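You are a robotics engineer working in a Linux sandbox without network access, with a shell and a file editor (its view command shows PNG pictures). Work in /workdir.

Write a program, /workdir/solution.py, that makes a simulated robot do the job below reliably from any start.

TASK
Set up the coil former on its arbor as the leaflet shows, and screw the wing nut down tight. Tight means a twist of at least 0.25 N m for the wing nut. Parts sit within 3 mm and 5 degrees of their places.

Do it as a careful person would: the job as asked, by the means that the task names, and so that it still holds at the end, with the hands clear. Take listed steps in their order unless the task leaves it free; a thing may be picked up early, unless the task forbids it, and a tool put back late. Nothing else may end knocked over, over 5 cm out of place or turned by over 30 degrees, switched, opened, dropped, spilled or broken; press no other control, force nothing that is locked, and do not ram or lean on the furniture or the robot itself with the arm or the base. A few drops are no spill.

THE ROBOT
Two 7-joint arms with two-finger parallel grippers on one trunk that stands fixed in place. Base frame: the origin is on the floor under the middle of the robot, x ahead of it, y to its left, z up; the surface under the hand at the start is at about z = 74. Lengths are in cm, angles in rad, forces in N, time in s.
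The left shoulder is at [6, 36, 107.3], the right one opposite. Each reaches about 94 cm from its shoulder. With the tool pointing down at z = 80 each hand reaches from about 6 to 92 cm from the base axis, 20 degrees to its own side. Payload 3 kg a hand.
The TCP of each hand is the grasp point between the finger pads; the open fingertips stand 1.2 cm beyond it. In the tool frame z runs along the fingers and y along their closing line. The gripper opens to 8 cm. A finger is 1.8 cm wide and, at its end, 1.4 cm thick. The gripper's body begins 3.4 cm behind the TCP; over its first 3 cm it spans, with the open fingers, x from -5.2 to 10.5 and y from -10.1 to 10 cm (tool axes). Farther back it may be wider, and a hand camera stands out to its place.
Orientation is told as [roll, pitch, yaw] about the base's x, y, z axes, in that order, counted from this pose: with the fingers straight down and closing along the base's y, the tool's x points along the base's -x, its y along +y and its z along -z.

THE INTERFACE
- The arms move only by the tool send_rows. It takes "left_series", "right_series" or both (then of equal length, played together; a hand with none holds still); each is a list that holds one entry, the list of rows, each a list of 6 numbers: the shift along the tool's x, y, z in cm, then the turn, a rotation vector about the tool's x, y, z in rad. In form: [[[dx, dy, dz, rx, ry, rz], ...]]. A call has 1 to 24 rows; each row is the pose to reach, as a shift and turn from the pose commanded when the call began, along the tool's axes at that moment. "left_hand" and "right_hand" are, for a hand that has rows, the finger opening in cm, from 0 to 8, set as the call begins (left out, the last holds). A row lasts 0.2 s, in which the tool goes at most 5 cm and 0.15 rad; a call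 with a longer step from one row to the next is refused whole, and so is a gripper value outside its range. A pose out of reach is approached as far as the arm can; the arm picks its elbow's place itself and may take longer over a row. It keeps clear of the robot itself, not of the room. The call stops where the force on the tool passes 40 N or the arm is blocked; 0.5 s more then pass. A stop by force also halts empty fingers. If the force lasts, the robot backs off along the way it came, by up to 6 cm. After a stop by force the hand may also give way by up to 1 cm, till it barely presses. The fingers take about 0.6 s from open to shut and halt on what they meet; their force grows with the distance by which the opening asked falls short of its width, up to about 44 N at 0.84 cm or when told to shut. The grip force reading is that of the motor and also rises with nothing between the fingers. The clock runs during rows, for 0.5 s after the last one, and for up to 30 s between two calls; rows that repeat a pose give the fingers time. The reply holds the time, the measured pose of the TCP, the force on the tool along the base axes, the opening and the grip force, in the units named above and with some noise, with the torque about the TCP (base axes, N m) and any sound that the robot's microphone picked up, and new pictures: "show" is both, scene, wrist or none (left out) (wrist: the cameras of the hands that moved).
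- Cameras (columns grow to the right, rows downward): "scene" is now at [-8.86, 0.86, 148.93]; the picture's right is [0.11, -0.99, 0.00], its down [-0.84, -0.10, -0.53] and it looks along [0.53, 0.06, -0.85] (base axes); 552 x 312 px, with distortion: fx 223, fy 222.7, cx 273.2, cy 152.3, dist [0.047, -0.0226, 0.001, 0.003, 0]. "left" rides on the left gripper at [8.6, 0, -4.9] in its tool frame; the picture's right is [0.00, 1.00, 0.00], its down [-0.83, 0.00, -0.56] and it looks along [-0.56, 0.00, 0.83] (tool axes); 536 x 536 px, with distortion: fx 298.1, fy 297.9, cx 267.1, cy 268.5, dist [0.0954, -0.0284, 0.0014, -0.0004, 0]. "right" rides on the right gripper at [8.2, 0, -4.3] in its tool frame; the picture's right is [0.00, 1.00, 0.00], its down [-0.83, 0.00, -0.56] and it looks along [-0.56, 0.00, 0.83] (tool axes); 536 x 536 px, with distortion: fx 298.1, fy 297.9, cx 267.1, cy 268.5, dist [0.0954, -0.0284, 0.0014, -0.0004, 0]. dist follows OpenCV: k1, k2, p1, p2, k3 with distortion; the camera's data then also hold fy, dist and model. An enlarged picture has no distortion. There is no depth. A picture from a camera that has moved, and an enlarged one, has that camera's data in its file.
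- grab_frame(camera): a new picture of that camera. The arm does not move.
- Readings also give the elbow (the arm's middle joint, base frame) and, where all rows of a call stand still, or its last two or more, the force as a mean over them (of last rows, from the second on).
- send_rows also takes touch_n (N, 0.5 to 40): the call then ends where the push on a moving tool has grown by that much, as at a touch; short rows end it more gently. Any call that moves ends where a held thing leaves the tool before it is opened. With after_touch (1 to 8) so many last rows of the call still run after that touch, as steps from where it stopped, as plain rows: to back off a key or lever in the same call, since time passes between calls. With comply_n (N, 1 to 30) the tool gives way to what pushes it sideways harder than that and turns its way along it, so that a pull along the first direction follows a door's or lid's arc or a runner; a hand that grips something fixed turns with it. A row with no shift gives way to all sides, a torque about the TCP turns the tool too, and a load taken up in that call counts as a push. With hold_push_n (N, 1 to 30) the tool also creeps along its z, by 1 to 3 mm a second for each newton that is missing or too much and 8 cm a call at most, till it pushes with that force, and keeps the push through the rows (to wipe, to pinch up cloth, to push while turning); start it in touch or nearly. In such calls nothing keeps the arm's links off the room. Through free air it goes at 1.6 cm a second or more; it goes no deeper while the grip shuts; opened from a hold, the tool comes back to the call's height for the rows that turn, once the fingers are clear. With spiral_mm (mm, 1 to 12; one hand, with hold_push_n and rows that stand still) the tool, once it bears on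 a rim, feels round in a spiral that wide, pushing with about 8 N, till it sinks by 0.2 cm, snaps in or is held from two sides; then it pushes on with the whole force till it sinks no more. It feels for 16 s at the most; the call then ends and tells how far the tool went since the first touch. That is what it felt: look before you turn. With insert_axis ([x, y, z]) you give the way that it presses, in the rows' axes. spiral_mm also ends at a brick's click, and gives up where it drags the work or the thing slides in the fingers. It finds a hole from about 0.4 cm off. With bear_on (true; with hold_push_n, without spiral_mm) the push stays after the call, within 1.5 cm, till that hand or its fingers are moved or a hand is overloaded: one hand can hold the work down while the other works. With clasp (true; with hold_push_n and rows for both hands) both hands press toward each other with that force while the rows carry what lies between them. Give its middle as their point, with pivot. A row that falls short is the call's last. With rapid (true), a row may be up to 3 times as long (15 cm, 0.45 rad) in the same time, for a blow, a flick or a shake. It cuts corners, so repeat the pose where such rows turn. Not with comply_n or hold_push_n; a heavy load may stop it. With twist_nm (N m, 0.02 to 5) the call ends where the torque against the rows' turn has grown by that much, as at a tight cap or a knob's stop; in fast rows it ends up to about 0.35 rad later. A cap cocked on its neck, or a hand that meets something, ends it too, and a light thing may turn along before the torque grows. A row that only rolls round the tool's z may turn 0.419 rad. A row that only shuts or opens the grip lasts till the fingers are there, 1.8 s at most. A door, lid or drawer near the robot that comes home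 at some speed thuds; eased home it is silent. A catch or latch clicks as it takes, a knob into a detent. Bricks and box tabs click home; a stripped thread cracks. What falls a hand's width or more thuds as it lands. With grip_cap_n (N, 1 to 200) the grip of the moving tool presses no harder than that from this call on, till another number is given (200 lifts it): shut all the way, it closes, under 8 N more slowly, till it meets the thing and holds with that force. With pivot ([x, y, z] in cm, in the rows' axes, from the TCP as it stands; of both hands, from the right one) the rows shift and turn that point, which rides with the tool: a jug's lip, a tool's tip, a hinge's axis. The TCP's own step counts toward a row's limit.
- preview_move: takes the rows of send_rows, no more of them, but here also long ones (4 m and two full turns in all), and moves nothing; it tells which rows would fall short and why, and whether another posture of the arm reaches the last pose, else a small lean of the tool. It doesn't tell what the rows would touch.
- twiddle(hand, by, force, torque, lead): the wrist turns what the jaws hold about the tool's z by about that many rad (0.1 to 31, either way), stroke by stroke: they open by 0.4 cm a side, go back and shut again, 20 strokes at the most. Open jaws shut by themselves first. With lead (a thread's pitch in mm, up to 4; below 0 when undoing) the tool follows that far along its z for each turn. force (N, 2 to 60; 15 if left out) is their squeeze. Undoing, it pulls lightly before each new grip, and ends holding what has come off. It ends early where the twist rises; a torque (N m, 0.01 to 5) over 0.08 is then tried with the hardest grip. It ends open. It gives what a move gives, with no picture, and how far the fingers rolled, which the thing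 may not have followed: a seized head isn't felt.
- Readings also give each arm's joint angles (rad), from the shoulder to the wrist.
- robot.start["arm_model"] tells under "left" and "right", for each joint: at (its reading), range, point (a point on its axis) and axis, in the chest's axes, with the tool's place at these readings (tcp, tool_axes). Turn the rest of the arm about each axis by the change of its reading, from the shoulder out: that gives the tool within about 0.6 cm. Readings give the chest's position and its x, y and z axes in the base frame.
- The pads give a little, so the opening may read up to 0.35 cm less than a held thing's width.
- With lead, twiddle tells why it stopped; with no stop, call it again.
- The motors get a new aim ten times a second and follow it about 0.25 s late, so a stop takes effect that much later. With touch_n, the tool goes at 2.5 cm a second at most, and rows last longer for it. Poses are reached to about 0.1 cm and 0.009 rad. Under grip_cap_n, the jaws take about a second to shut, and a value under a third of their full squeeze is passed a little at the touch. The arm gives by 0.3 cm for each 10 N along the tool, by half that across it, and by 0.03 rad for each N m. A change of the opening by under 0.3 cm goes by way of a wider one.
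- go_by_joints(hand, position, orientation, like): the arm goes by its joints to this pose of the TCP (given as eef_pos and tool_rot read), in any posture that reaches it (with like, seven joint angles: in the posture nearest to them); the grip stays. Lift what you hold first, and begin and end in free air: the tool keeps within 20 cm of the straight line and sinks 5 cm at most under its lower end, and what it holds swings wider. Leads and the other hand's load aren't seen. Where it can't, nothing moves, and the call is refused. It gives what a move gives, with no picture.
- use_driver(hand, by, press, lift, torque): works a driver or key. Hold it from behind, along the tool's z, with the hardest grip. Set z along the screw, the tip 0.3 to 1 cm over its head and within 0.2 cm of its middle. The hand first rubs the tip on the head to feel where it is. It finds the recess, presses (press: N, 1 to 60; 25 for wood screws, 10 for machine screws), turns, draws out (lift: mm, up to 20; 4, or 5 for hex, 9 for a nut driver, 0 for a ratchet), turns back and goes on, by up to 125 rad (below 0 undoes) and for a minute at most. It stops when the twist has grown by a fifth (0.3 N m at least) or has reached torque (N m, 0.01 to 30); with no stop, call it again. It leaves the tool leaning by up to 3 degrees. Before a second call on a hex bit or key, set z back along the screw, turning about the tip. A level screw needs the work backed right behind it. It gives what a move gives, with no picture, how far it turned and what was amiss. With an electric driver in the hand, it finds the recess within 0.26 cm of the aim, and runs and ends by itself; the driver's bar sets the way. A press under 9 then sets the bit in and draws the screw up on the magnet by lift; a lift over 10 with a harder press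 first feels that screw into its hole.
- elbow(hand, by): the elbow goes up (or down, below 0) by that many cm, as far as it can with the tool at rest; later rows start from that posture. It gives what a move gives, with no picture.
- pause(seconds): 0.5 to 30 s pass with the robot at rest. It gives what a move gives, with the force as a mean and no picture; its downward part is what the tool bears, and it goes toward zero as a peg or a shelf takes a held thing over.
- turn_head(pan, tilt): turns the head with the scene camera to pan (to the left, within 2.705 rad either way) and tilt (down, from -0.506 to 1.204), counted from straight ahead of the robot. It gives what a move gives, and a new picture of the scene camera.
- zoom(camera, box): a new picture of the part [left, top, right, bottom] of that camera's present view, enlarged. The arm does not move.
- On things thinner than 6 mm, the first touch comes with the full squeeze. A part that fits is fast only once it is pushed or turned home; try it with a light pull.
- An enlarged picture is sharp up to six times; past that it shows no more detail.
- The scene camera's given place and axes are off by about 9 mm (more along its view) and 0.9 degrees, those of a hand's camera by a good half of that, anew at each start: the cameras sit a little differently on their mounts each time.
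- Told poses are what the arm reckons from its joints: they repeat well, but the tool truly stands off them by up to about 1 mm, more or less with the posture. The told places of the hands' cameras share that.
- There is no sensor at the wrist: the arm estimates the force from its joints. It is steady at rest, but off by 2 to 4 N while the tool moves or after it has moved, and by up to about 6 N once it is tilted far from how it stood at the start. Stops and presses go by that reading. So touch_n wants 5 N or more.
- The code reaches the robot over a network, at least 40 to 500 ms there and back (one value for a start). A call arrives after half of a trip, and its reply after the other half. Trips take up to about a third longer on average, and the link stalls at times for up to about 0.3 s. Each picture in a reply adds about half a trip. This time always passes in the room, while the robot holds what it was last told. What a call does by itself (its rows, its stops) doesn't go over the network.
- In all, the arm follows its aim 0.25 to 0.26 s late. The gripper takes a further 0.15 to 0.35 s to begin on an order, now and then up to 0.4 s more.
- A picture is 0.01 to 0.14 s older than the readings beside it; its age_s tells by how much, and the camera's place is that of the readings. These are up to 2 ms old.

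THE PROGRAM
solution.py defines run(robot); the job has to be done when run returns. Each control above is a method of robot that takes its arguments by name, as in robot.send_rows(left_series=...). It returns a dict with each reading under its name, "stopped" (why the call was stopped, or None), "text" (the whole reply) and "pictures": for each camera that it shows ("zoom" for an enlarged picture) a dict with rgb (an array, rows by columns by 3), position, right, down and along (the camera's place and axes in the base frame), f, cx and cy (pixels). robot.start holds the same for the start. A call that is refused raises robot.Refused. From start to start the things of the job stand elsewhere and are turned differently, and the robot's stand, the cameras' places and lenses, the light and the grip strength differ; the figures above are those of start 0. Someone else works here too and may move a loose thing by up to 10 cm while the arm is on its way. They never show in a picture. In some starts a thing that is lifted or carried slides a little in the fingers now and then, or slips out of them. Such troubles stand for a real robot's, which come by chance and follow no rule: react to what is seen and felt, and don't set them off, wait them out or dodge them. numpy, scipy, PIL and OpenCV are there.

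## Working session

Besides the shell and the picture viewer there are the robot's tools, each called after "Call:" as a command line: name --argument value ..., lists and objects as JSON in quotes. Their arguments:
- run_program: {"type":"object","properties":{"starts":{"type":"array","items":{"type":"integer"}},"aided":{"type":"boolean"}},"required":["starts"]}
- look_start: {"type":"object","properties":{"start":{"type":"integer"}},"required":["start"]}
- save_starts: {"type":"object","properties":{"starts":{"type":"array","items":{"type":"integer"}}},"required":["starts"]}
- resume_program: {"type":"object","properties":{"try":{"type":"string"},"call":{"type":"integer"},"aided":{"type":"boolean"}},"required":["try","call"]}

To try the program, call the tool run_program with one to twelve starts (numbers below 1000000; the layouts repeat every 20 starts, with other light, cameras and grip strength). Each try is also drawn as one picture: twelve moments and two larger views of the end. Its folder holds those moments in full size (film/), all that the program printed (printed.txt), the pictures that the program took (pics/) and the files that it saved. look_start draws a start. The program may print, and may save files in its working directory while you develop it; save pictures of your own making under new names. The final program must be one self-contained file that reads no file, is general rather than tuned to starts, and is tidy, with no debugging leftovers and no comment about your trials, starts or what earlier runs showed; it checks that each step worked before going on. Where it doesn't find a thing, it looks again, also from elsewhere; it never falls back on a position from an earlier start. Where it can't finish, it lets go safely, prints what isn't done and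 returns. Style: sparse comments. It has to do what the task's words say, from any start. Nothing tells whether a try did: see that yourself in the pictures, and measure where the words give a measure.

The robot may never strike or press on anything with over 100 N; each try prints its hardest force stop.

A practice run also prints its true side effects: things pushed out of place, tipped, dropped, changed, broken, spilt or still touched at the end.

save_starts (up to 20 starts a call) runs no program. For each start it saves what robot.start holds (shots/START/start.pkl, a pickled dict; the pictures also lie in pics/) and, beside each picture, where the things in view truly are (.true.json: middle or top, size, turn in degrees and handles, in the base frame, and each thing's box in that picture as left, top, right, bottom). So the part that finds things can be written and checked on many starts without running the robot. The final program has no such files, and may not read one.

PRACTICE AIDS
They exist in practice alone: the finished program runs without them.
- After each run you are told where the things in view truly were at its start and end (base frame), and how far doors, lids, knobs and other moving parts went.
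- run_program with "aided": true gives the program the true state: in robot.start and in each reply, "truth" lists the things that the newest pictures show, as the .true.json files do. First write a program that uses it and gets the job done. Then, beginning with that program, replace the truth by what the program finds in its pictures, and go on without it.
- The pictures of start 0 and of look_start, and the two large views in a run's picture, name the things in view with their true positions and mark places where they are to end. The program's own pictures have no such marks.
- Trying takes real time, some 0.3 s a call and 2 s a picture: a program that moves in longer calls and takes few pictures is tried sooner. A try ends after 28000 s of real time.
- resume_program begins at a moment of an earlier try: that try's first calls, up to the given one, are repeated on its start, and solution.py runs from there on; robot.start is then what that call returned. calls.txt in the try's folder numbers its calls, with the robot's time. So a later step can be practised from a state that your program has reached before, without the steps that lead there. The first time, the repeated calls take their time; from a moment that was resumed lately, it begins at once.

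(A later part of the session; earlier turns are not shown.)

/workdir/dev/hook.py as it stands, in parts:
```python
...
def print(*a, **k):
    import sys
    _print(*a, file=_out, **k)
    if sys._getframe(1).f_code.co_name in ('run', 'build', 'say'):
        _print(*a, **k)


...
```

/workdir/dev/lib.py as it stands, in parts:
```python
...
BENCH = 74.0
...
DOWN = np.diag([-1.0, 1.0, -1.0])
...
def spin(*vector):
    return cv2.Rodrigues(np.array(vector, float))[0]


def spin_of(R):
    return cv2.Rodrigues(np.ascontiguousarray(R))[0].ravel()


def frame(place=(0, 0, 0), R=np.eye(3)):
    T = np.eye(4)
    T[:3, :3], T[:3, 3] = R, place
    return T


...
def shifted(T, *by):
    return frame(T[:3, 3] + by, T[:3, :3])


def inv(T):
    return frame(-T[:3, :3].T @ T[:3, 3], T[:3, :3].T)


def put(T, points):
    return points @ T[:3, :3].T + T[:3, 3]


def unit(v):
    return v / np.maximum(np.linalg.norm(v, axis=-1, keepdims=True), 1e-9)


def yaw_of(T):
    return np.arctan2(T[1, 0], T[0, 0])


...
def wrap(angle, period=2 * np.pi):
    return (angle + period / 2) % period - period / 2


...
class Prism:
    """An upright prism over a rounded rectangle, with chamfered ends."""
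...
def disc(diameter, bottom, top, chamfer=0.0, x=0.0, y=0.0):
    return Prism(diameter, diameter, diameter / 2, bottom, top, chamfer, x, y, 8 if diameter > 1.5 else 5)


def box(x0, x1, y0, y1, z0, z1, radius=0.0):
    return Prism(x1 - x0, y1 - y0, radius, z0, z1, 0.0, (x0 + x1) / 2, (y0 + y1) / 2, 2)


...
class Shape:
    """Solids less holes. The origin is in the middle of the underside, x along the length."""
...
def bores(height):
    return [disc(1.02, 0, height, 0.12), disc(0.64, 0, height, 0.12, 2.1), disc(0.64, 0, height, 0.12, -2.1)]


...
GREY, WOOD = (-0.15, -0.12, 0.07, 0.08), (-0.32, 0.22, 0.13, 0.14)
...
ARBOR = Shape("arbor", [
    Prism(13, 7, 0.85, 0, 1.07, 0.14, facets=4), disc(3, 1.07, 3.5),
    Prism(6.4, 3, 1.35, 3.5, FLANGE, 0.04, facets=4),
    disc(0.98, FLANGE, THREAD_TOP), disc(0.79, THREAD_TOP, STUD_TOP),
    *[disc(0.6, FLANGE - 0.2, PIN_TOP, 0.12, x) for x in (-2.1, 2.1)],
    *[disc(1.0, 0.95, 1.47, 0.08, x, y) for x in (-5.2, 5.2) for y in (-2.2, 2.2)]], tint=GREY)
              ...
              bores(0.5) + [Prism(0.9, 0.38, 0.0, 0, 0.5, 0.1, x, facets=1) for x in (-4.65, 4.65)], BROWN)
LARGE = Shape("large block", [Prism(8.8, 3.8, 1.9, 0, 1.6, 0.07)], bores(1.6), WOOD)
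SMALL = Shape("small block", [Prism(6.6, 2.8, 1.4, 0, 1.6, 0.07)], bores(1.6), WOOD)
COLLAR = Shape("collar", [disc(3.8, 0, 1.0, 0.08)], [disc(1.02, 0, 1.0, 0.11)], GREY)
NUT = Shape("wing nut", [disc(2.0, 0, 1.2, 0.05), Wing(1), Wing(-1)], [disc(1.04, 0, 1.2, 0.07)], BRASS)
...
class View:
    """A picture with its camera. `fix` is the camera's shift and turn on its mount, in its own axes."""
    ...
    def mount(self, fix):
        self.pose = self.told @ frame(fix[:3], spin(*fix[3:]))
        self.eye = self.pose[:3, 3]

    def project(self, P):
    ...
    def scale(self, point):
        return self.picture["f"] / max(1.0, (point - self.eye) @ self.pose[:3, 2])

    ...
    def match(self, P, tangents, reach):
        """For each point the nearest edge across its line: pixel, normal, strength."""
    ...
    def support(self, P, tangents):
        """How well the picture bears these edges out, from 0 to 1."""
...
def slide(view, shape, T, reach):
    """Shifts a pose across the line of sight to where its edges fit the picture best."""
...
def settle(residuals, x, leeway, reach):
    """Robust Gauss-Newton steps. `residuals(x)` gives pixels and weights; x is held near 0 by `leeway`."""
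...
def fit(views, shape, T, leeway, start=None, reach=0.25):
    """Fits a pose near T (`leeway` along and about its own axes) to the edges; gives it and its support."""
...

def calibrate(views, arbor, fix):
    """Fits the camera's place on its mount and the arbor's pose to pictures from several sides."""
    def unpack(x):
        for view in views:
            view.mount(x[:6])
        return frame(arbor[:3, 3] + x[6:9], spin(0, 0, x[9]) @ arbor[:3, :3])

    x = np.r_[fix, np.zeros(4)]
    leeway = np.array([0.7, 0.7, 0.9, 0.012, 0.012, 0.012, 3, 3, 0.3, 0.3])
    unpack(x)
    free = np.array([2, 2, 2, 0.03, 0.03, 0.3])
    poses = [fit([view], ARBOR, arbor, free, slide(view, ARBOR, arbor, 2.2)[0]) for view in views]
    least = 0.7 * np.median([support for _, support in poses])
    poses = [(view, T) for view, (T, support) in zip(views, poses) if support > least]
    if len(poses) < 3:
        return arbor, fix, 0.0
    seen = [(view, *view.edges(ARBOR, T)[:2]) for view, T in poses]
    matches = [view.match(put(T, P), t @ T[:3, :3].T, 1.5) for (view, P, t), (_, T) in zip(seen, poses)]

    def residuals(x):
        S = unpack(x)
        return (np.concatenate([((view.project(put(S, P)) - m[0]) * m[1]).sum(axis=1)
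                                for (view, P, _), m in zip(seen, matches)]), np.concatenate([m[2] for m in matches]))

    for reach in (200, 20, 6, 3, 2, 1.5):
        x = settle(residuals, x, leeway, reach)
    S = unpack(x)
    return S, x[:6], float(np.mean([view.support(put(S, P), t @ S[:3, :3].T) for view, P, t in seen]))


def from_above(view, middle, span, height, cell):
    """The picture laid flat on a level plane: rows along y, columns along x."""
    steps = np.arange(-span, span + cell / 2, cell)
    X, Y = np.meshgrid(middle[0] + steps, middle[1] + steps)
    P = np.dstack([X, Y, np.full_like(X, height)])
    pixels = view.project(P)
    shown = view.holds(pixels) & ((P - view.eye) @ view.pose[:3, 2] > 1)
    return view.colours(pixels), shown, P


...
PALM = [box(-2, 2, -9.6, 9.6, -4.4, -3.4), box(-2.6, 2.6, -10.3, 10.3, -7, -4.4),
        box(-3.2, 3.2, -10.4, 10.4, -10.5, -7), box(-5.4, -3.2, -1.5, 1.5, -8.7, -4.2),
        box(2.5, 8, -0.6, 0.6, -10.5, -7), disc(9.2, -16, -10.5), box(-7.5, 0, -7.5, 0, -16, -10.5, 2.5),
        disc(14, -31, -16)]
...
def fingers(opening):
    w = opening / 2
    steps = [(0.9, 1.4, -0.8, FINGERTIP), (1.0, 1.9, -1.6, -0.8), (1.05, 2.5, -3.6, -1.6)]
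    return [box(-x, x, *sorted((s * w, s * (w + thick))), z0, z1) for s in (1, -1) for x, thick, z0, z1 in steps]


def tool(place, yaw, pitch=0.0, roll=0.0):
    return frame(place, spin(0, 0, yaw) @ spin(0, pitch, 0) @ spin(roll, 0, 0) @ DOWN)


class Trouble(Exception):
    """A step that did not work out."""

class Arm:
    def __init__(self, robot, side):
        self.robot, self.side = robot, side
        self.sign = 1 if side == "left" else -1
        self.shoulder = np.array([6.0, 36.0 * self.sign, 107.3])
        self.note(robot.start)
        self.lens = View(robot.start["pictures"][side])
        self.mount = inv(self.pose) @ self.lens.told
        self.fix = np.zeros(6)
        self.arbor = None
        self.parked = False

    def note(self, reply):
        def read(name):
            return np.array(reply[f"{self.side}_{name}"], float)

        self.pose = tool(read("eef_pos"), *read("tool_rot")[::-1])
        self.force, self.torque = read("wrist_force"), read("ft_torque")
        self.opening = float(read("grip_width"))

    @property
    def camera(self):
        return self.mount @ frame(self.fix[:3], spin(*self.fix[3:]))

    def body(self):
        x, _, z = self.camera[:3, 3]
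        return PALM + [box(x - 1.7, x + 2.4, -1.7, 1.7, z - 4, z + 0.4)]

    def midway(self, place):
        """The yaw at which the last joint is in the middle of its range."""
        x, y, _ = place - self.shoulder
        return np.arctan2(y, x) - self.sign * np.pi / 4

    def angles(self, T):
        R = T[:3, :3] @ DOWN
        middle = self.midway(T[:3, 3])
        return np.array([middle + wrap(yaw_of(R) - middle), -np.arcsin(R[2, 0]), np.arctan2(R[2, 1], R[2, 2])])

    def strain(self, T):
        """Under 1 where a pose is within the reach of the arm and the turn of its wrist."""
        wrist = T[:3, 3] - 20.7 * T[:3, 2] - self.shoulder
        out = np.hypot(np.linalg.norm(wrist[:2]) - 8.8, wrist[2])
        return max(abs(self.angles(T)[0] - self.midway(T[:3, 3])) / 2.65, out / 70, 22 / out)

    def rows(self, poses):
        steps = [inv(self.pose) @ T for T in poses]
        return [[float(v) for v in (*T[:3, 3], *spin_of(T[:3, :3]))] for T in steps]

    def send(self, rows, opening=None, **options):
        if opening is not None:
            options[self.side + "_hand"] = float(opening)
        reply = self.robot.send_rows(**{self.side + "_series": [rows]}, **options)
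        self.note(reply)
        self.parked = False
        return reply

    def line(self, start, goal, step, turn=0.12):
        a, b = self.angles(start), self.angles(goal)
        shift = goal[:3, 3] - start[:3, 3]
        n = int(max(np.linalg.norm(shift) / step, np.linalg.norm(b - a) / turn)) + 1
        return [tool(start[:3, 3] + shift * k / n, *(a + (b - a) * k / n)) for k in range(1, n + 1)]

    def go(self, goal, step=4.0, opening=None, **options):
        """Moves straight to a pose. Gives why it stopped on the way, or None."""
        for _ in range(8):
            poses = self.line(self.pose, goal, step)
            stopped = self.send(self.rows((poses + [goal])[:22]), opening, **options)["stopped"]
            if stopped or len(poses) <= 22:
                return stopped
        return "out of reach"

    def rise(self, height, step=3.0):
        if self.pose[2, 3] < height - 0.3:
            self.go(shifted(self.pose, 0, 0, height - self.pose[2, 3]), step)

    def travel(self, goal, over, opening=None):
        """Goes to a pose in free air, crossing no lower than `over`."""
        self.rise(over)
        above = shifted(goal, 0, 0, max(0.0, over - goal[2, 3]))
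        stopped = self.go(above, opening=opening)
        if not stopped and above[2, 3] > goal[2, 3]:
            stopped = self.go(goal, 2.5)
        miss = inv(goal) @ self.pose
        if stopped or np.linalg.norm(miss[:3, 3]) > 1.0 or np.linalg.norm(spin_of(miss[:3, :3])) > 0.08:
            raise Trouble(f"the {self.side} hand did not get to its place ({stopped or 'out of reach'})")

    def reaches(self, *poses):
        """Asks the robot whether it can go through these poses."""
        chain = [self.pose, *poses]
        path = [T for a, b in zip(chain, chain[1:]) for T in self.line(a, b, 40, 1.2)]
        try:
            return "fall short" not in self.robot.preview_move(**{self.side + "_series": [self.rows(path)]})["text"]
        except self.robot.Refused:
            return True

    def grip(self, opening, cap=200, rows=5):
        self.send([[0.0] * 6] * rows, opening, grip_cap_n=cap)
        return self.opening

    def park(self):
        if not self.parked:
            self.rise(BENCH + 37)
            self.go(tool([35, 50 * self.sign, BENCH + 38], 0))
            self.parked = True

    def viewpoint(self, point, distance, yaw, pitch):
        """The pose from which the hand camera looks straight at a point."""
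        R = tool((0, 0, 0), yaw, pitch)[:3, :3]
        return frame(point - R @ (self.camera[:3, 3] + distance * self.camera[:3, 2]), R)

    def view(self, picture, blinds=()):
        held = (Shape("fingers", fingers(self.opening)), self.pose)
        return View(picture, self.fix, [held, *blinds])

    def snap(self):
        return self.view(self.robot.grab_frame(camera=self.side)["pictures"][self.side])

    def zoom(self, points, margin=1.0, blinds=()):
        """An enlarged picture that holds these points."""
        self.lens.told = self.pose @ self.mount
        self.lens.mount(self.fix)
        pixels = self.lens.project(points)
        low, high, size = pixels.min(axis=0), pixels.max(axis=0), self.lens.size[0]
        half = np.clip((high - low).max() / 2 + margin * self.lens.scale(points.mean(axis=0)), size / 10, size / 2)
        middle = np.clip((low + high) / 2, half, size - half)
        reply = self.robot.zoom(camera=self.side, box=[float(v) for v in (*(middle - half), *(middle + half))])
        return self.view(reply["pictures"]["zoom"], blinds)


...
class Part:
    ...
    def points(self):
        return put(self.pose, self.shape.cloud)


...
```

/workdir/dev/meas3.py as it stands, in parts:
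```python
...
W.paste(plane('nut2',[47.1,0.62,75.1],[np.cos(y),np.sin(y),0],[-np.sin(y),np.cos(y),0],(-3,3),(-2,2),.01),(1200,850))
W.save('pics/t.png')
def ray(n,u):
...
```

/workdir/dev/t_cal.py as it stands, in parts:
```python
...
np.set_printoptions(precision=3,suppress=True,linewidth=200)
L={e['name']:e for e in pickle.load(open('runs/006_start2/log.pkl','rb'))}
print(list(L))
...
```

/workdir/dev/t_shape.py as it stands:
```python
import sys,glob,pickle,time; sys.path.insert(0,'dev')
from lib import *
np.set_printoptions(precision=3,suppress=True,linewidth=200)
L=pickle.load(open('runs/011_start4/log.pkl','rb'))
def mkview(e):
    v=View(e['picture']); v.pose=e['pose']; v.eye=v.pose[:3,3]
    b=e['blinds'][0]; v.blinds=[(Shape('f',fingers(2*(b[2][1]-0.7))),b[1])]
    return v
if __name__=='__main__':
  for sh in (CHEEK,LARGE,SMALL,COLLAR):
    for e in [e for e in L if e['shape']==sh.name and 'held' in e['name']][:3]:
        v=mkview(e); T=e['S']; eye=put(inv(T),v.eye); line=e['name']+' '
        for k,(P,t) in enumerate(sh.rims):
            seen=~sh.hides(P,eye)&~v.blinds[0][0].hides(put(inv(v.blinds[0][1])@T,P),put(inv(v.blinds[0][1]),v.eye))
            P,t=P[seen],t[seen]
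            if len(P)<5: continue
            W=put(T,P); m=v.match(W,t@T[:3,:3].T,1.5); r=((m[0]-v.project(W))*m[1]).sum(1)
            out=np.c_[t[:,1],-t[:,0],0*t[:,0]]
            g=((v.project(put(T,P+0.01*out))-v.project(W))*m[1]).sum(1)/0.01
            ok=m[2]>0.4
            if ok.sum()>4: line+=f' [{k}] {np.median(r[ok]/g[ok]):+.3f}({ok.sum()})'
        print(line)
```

```bash
cd /workdir; python3 - <<'EOF'
s=open('src/c_arm.py').read()
a=s.index('class Arm:')
s=s[:a]+'''class Arm:
    """One arm with its camera. Its pose is kept in step with the place that the camera's pictures tell."""

    def __init__(self, robot, side):
        self.robot, self.side = robot, side
        self.sign = 1 if side == "left" else -1
        self.shoulder = np.array([6.0, 36.0 * self.sign, 107.3])
        self.note(robot.start)
        self.lens = View(robot.start["pictures"][side])
        self.mount = inv(self.reading) @ self.lens.told
        self.fix, self.offset = np.zeros(6), np.zeros(3)
        self.arbor = None
        self.parked = False

    def note(self, reply):
        def read(name):
            return np.array(reply[f"{self.side}_{name}"], float)

        self.reading = tool(read("eef_pos"), *read("tool_rot")[::-1])
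        self.force, self.torque = read("wrist_force"), read("ft_torque")
        self.opening = float(read("grip_width"))

    @property
    def pose(self):
        return shifted(self.reading, *self.offset)

    @property
    def camera(self):
        return self.mount @ frame(self.fix[:3], spin(*self.fix[3:]))

    def refit_mount(self, readings, views):
        """Parts the camera's told place on the hand from the offset that stays with the room."""
        A = np.vstack([np.c_[T[:3, :3], np.eye(3)] for T in readings] + [np.c_[np.zeros((3, 3)), 0.2 * np.eye(3)]])
        b = np.concatenate([view.told[:3, 3] - T[:3, 3] for T, view in zip(readings, views)] + [np.zeros(3)])
        self.mount[:3, 3], self.offset = np.linalg.lstsq(A, b, rcond=None)[0].reshape(2, 3)

    def body(self):
        x, _, z = self.camera[:3, 3]
        return PALM + [box(x - 1.7, x + 2.4, -1.7, 1.7, z - 4, z + 0.4)]

    def midway(self, place):
        """The yaw at which the last joint is in the middle of its range."""
        x, y, _ = place - self.shoulder
        return np.arctan2(y, x) - self.sign * np.pi / 4

    def angles(self, T):
        R = T[:3, :3] @ DOWN
        middle = self.midway(T[:3, 3])
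        return np.array([middle + wrap(yaw_of(R) - middle), -np.arcsin(R[2, 0]), np.arctan2(R[2, 1], R[2, 2])])

    def strain(self, T):
        """Under 1 where a pose is within the reach of the arm and the turn of its wrist."""
        wrist = T[:3, 3] - 20.7 * T[:3, 2] - self.shoulder
        out = np.hypot(np.linalg.norm(wrist[:2]) - 8.8, wrist[2])
        return max(abs(self.angles(T)[0] - self.midway(T[:3, 3])) / 2.65, (out / 70.5) ** 3, 22 / out)

    def rows(self, poses):
        steps = [inv(self.pose) @ T for T in poses]
        return [[float(v) for v in (*T[:3, 3], *spin_of(T[:3, :3]))] for T in steps]

    def send(self, rows, opening=None, **options):
        """Runs rows. Gives why they were stopped, or None."""
        if opening is not None:
            options[self.side + "_hand"] = float(opening)
        reply = self.robot.send_rows(**{self.side + "_series": [rows]}, **options)
        self.note(reply)
        self.parked = False
        return reply["stopped"]

    def line(self, start, goal, step, turn=0.13):
        a, b = self.angles(start), self.angles(goal)
        shift = goal[:3, 3] - start[:3, 3]
        n = int(max(np.linalg.norm(shift) / step, np.linalg.norm(b - a) / turn)) + 1
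        return [tool(start[:3, 3] + shift * k / n, *(a + (b - a) * k / n)) for k in range(1, n + 1)]

    def go(self, goal, step=4.0, opening=None, **options):
        for _ in range(8):
            poses = self.line(self.pose, goal, step)
            stopped = self.send(self.rows((poses + [goal])[:22]), opening, **options)
            if stopped or len(poses) <= 22:
                return stopped
        return "out of reach"

    def line_up(self, goal):
        """The aim moves in steps of about a millimetre: asks again till the nearest one is taken."""
        for _ in range(5):
            miss = inv(self.pose) @ goal
            shift, turn = miss[:3, 3], spin_of(miss[:3, :3])
            shift, turn = shift * (np.abs(shift) > (0.055, 0.055, 0.15)), turn * (np.abs(turn) > 0.008)
            if not shift.any() and not turn.any():
                return
            self.go(self.pose @ frame(shift, spin(*turn)), 0.5)

    def lift(self, by, step=3.0, **options):
        return self.go(shifted(self.pose, 0, 0, by), step, **options)

    def rise(self, height, step=3.0):
        return self.lift(height - self.pose[2, 3], step) if self.pose[2, 3] < height - 0.3 else None

    def travel(self, goal, over, opening=None):
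        """Goes to a pose in free air, crossing no lower than `over`."""
        above = shifted(goal, 0, 0, max(0.0, over - goal[2, 3]))
        stopped = self.rise(over) or self.go(above, opening=opening)
        if not stopped and above[2, 3] > goal[2, 3] + 0.1:
            stopped = self.go(goal, 2.5)
        miss = inv(goal) @ self.pose
        if stopped or np.linalg.norm(miss[:3, 3]) > 1.0 or np.linalg.norm(spin_of(miss[:3, :3])) > 0.08:
            raise Trouble(f"the {self.side} hand did not get to its place ({stopped or 'out of reach'})")

    def reaches(self, *poses):
        """Asks the robot whether it can go through these poses."""
        chain = [self.pose, *poses]
        path = [T for a, b in zip(chain, chain[1:]) for T in self.line(a, b, 40, 1.2)]
        try:
            return "fall short" not in self.robot.preview_move(**{self.side + "_series": [self.rows(path)]})["text"]
        except self.robot.Refused:
            return True

    def grip(self, opening, cap=200, rows=4):
        self.send([[0.0] * 6] * rows, opening, grip_cap_n=cap)
        return self.opening

    def park(self):
        if not self.parked:
            self.rise(BENCH + 37)
            self.go(tool([35, 50 * self.sign, BENCH + 38], 0))
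            self.parked = True

    def viewpoint(self, point, distance, yaw, pitch):
        """The pose from which the hand camera looks straight at a point."""
        R = tool((0, 0, 0), yaw, pitch)[:3, :3]
        return frame(point - R @ (self.camera[:3, 3] + distance * self.camera[:3, 2]), R)

    def view(self, picture, blinds=()):
        view = View(picture, self.fix, blinds)
        self.offset = (view.told @ inv(self.mount))[:3, 3] - self.reading[:3, 3]
        view.blinds.append((Shape("fingers", fingers(self.opening)), self.pose))
        return view

    def snap(self):
        return self.view(self.robot.grab_frame(camera=self.side)["pictures"][self.side])

    def zoom(self, points, margin=1.0, blinds=()):
        """An enlarged picture that holds these points."""
        self.lens.told = self.pose @ self.mount
        self.lens.mount(self.fix)
        pixels = self.lens.project(points)
        low, high, size = pixels.min(axis=0), pixels.max(axis=0), self.lens.size[0]
        half = np.clip((high - low).max() / 2 + margin * self.lens.scale(points.mean(axis=0)), size / 10, size / 2)
        middle = np.clip((low + high) / 2, half, size - half)
        reply = self.robot.zoom(camera=self.side, box=[float(v) for v in (*(middle - half), *(middle + half))])
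        return self.view(reply["pictures"]["zoom"], blinds)


'''
open('src/c_arm.py','w').write(s)

s=open('src/b_vision.py').read()
a=s.index('def calibrate('); b=s.index('def from_above')
s=s[:a]+'''def sighting(view, arbor):
    """The arbor's pose by one picture from a camera whose place is known only roughly; with its support."""
    ray = unit(arbor[:3, 3] - view.eye)
    start, _ = max((slide(view, ARBOR, shifted(arbor, *(depth * ray)), 2.0) for depth in (-1.2, -0.6, 0, 0.6, 1.2)),
                   key=lambda found: found[1])
    return fit([view], ARBOR, arbor, np.array([2, 2, 2, 0.02, 0.02, 0.2]), start)


def calibrate(views, sightings, arbor):
    """Fits the arbor's pose and the camera's place on its mount to pictures from several sides."""
    def unpack(x):
        for view in views:
            view.mount(x[:6])
        return frame(arbor[:3, 3] + x[6:9], spin(0, 0, x[9]) @ arbor[:3, :3])

    def residuals(x):
        S = unpack(x)
        return (np.concatenate([((view.project(put(S, P)) - m[0]) * m[1]).sum(axis=1)
                                for view, (P, _), m in zip(views, edges, matches)]),
                np.concatenate([m[2] for m in matches]))

    x = np.zeros(10)
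    leeway = np.array([0.7, 0.7, 0.9, 0.012, 0.012, 0.012, 3, 3, 0.3, 0.3])
    edges = [view.edges(ARBOR, T)[:2] for view, T in zip(views, sightings)]
    for reaches in ((200, 20, 6, 3), (3, 2), (2, 1.5)):
        matches = [view.match(put(T, P), t @ T[:3, :3].T, reaches[-1])
                   for view, (P, t), T in zip(views, edges, sightings)]
        for reach in reaches:
            x = settle(residuals, x, leeway, reach)
        S = unpack(x)
        sightings = [S] * len(views)
    return S, x[:6], float(np.mean([view.support(put(S, P), t @ S[:3, :3].T) for view, (P, t) in zip(views, edges)]))


'''+s[b:]
open('src/b_vision.py','w').write(s)

s=open('src/a_shapes.py').read()
s=s.replace("disc(1.02, 0, height, 0.12), disc(0.64, 0, height, 0.12, 2.1), disc(0.64, 0, height, 0.12, -2.1)","disc(1.06, 0, height, 0.1), disc(0.68, 0, height, 0.1, 2.1), disc(0.68, 0, height, 0.1, -2.1)")
s=s.replace("[disc(1.02, 0, 1.0, 0.11)]","[disc(1.06, 0, 1.0, 0.1)]")
s=s.replace("Prism(8.8, 3.8, 1.9, 0, 1.6, 0.07)","Prism(8.8, 3.8, 1.9, 0, 1.6, 0.06, facets=6)").replace("Prism(6.6, 2.8, 1.4, 0, 1.6, 0.07)","Prism(6.6, 2.8, 1.4, 0, 1.6, 0.06, facets=6)")
open('src/a_shapes.py','w').write(s)
EOF
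cat src/[a-c]_*.py > dev/lib.py
cat > /tmp/a.py <<'EOF'
import sys,pickle; sys.path.insert(0,'dev')
from lib import *
from t_shape import mkview,L
import cv2
np.set_printoptions(precision=3,suppress=True,linewidth=200)
for fac in (4,5,6,7,8):
  for sh,dims in ((LARGE,(8.8,3.8,1.9)),(LARGE,(8.8,3.8,1.85)),(LARGE,(8.8,3.8,1.8)),(SMALL,(6.6,2.8,1.4)),(SMALL,(6.6,2.8,1.35))):
    s2=Shape('x',[Prism(*dims,0,1.6,0.06,facets=fac)],bores(1.6),WOOD)
    out=[]
    for e in [e for e in L if e['shape']==sh.name and 'held' in e['name']][:3]:
        v=mkview(e); T,sup=fit([v],s2,e['S'],np.array([0.7,0.15,0.4,0.03,0.15,0.05]))
        P,t,_=v.edges(s2,T); W=put(T,P); m=v.match(W,t@T[:3,:3].T,1.5); r=((m[0]-v.project(W))*m[1]).sum(1)
        out.append(np.r_[(inv(e['S'])@T)[:3,3],sup,np.mean(np.minimum(abs(r),1.5))])
    print(fac,dims,np.mean(out,0))
ims=[]
for n in ('f051','f052','f050'):
    e=[e for e in L if e['name'].startswith(n)][0]; ims.append(e['picture']['rgb'])
L6={e['name']:e for e in pickle.load(open('runs/006_start2/log.pkl','rb'))}
ims+=[L6[f'nut{k}']['rgb'] for k in range(3)]
cv2.imwrite('pics/t.png',np.vstack([np.hstack(ims[:3]),np.hstack(ims[3:])])[...,::-1])
EOF
python3 /tmp/a.py
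```

```text
4 (8.8, 3.8, 1.9) [-0.042 -0.012  0.018  0.852  0.696]
4 (8.8, 3.8, 1.85) [ 0.025  0.004 -0.017  0.885  0.577]
4 (8.8, 3.8, 1.8) [ 0.049  0.002 -0.029  0.91   0.41 ]
4 (6.6, 2.8, 1.4) [-0.001  0.011 -0.004  0.855  0.803]
4 (6.6, 2.8, 1.35) [ 0.05   0.001 -0.029  0.894  0.639]
5 (8.8, 3.8, 1.9) [-0.028 -0.008  0.012  0.871  0.688]
5 (8.8, 3.8, 1.85) [ 0.03   0.001 -0.02   0.905  0.508]
5 (8.8, 3.8, 1.8) [ 0.055  0.001 -0.032  0.921  0.374]
5 (6.6, 2.8, 1.4) [-0.009  0.005  0.001  0.87   0.788]
5 (6.6, 2.8, 1.35) [ 0.048 -0.    -0.028  0.908  0.579]
6 (8.8, 3.8, 1.9) [-0.022 -0.005  0.007  0.878  0.67 ]
6 (8.8, 3.8, 1.85) [ 0.036  0.002 -0.023  0.912  0.464]
6 (8.8, 3.8, 1.8) [ 0.062  0.001 -0.035  0.927  0.306]
6 (6.6, 2.8, 1.4) [ 0.004  0.003 -0.005  0.884  0.788]
6 (6.6, 2.8, 1.35) [ 0.054  0.001 -0.03   0.919  0.509]
7 (8.8, 3.8, 1.9) [-0.008 -0.003 -0.     0.882  0.671]
7 (8.8, 3.8, 1.85) [ 0.04   0.001 -0.025  0.914  0.456]
7 (8.8, 3.8, 1.8) [ 0.066  0.    -0.037  0.926  0.346]
7 (6.6, 2.8, 1.4) [-0.001  0.004 -0.004  0.875  0.77 ]
7 (6.6, 2.8, 1.35) [ 0.058 -0.001 -0.033  0.909  0.543]
8 (8.8, 3.8, 1.9) [ 0.004 -0.003 -0.006  0.884  0.662]
8 (8.8, 3.8, 1.85) [ 0.044  0.001 -0.026  0.915  0.432]
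8 (8.8, 3.8, 1.8) [ 0.069  0.    -0.038  0.924  0.363]
8 (6.6, 2.8, 1.4) [ 0.017  0.001 -0.013  0.89   0.733]
8 (6.6, 2.8, 1.35) [ 0.056 -0.    -0.032  0.918  0.499]
```

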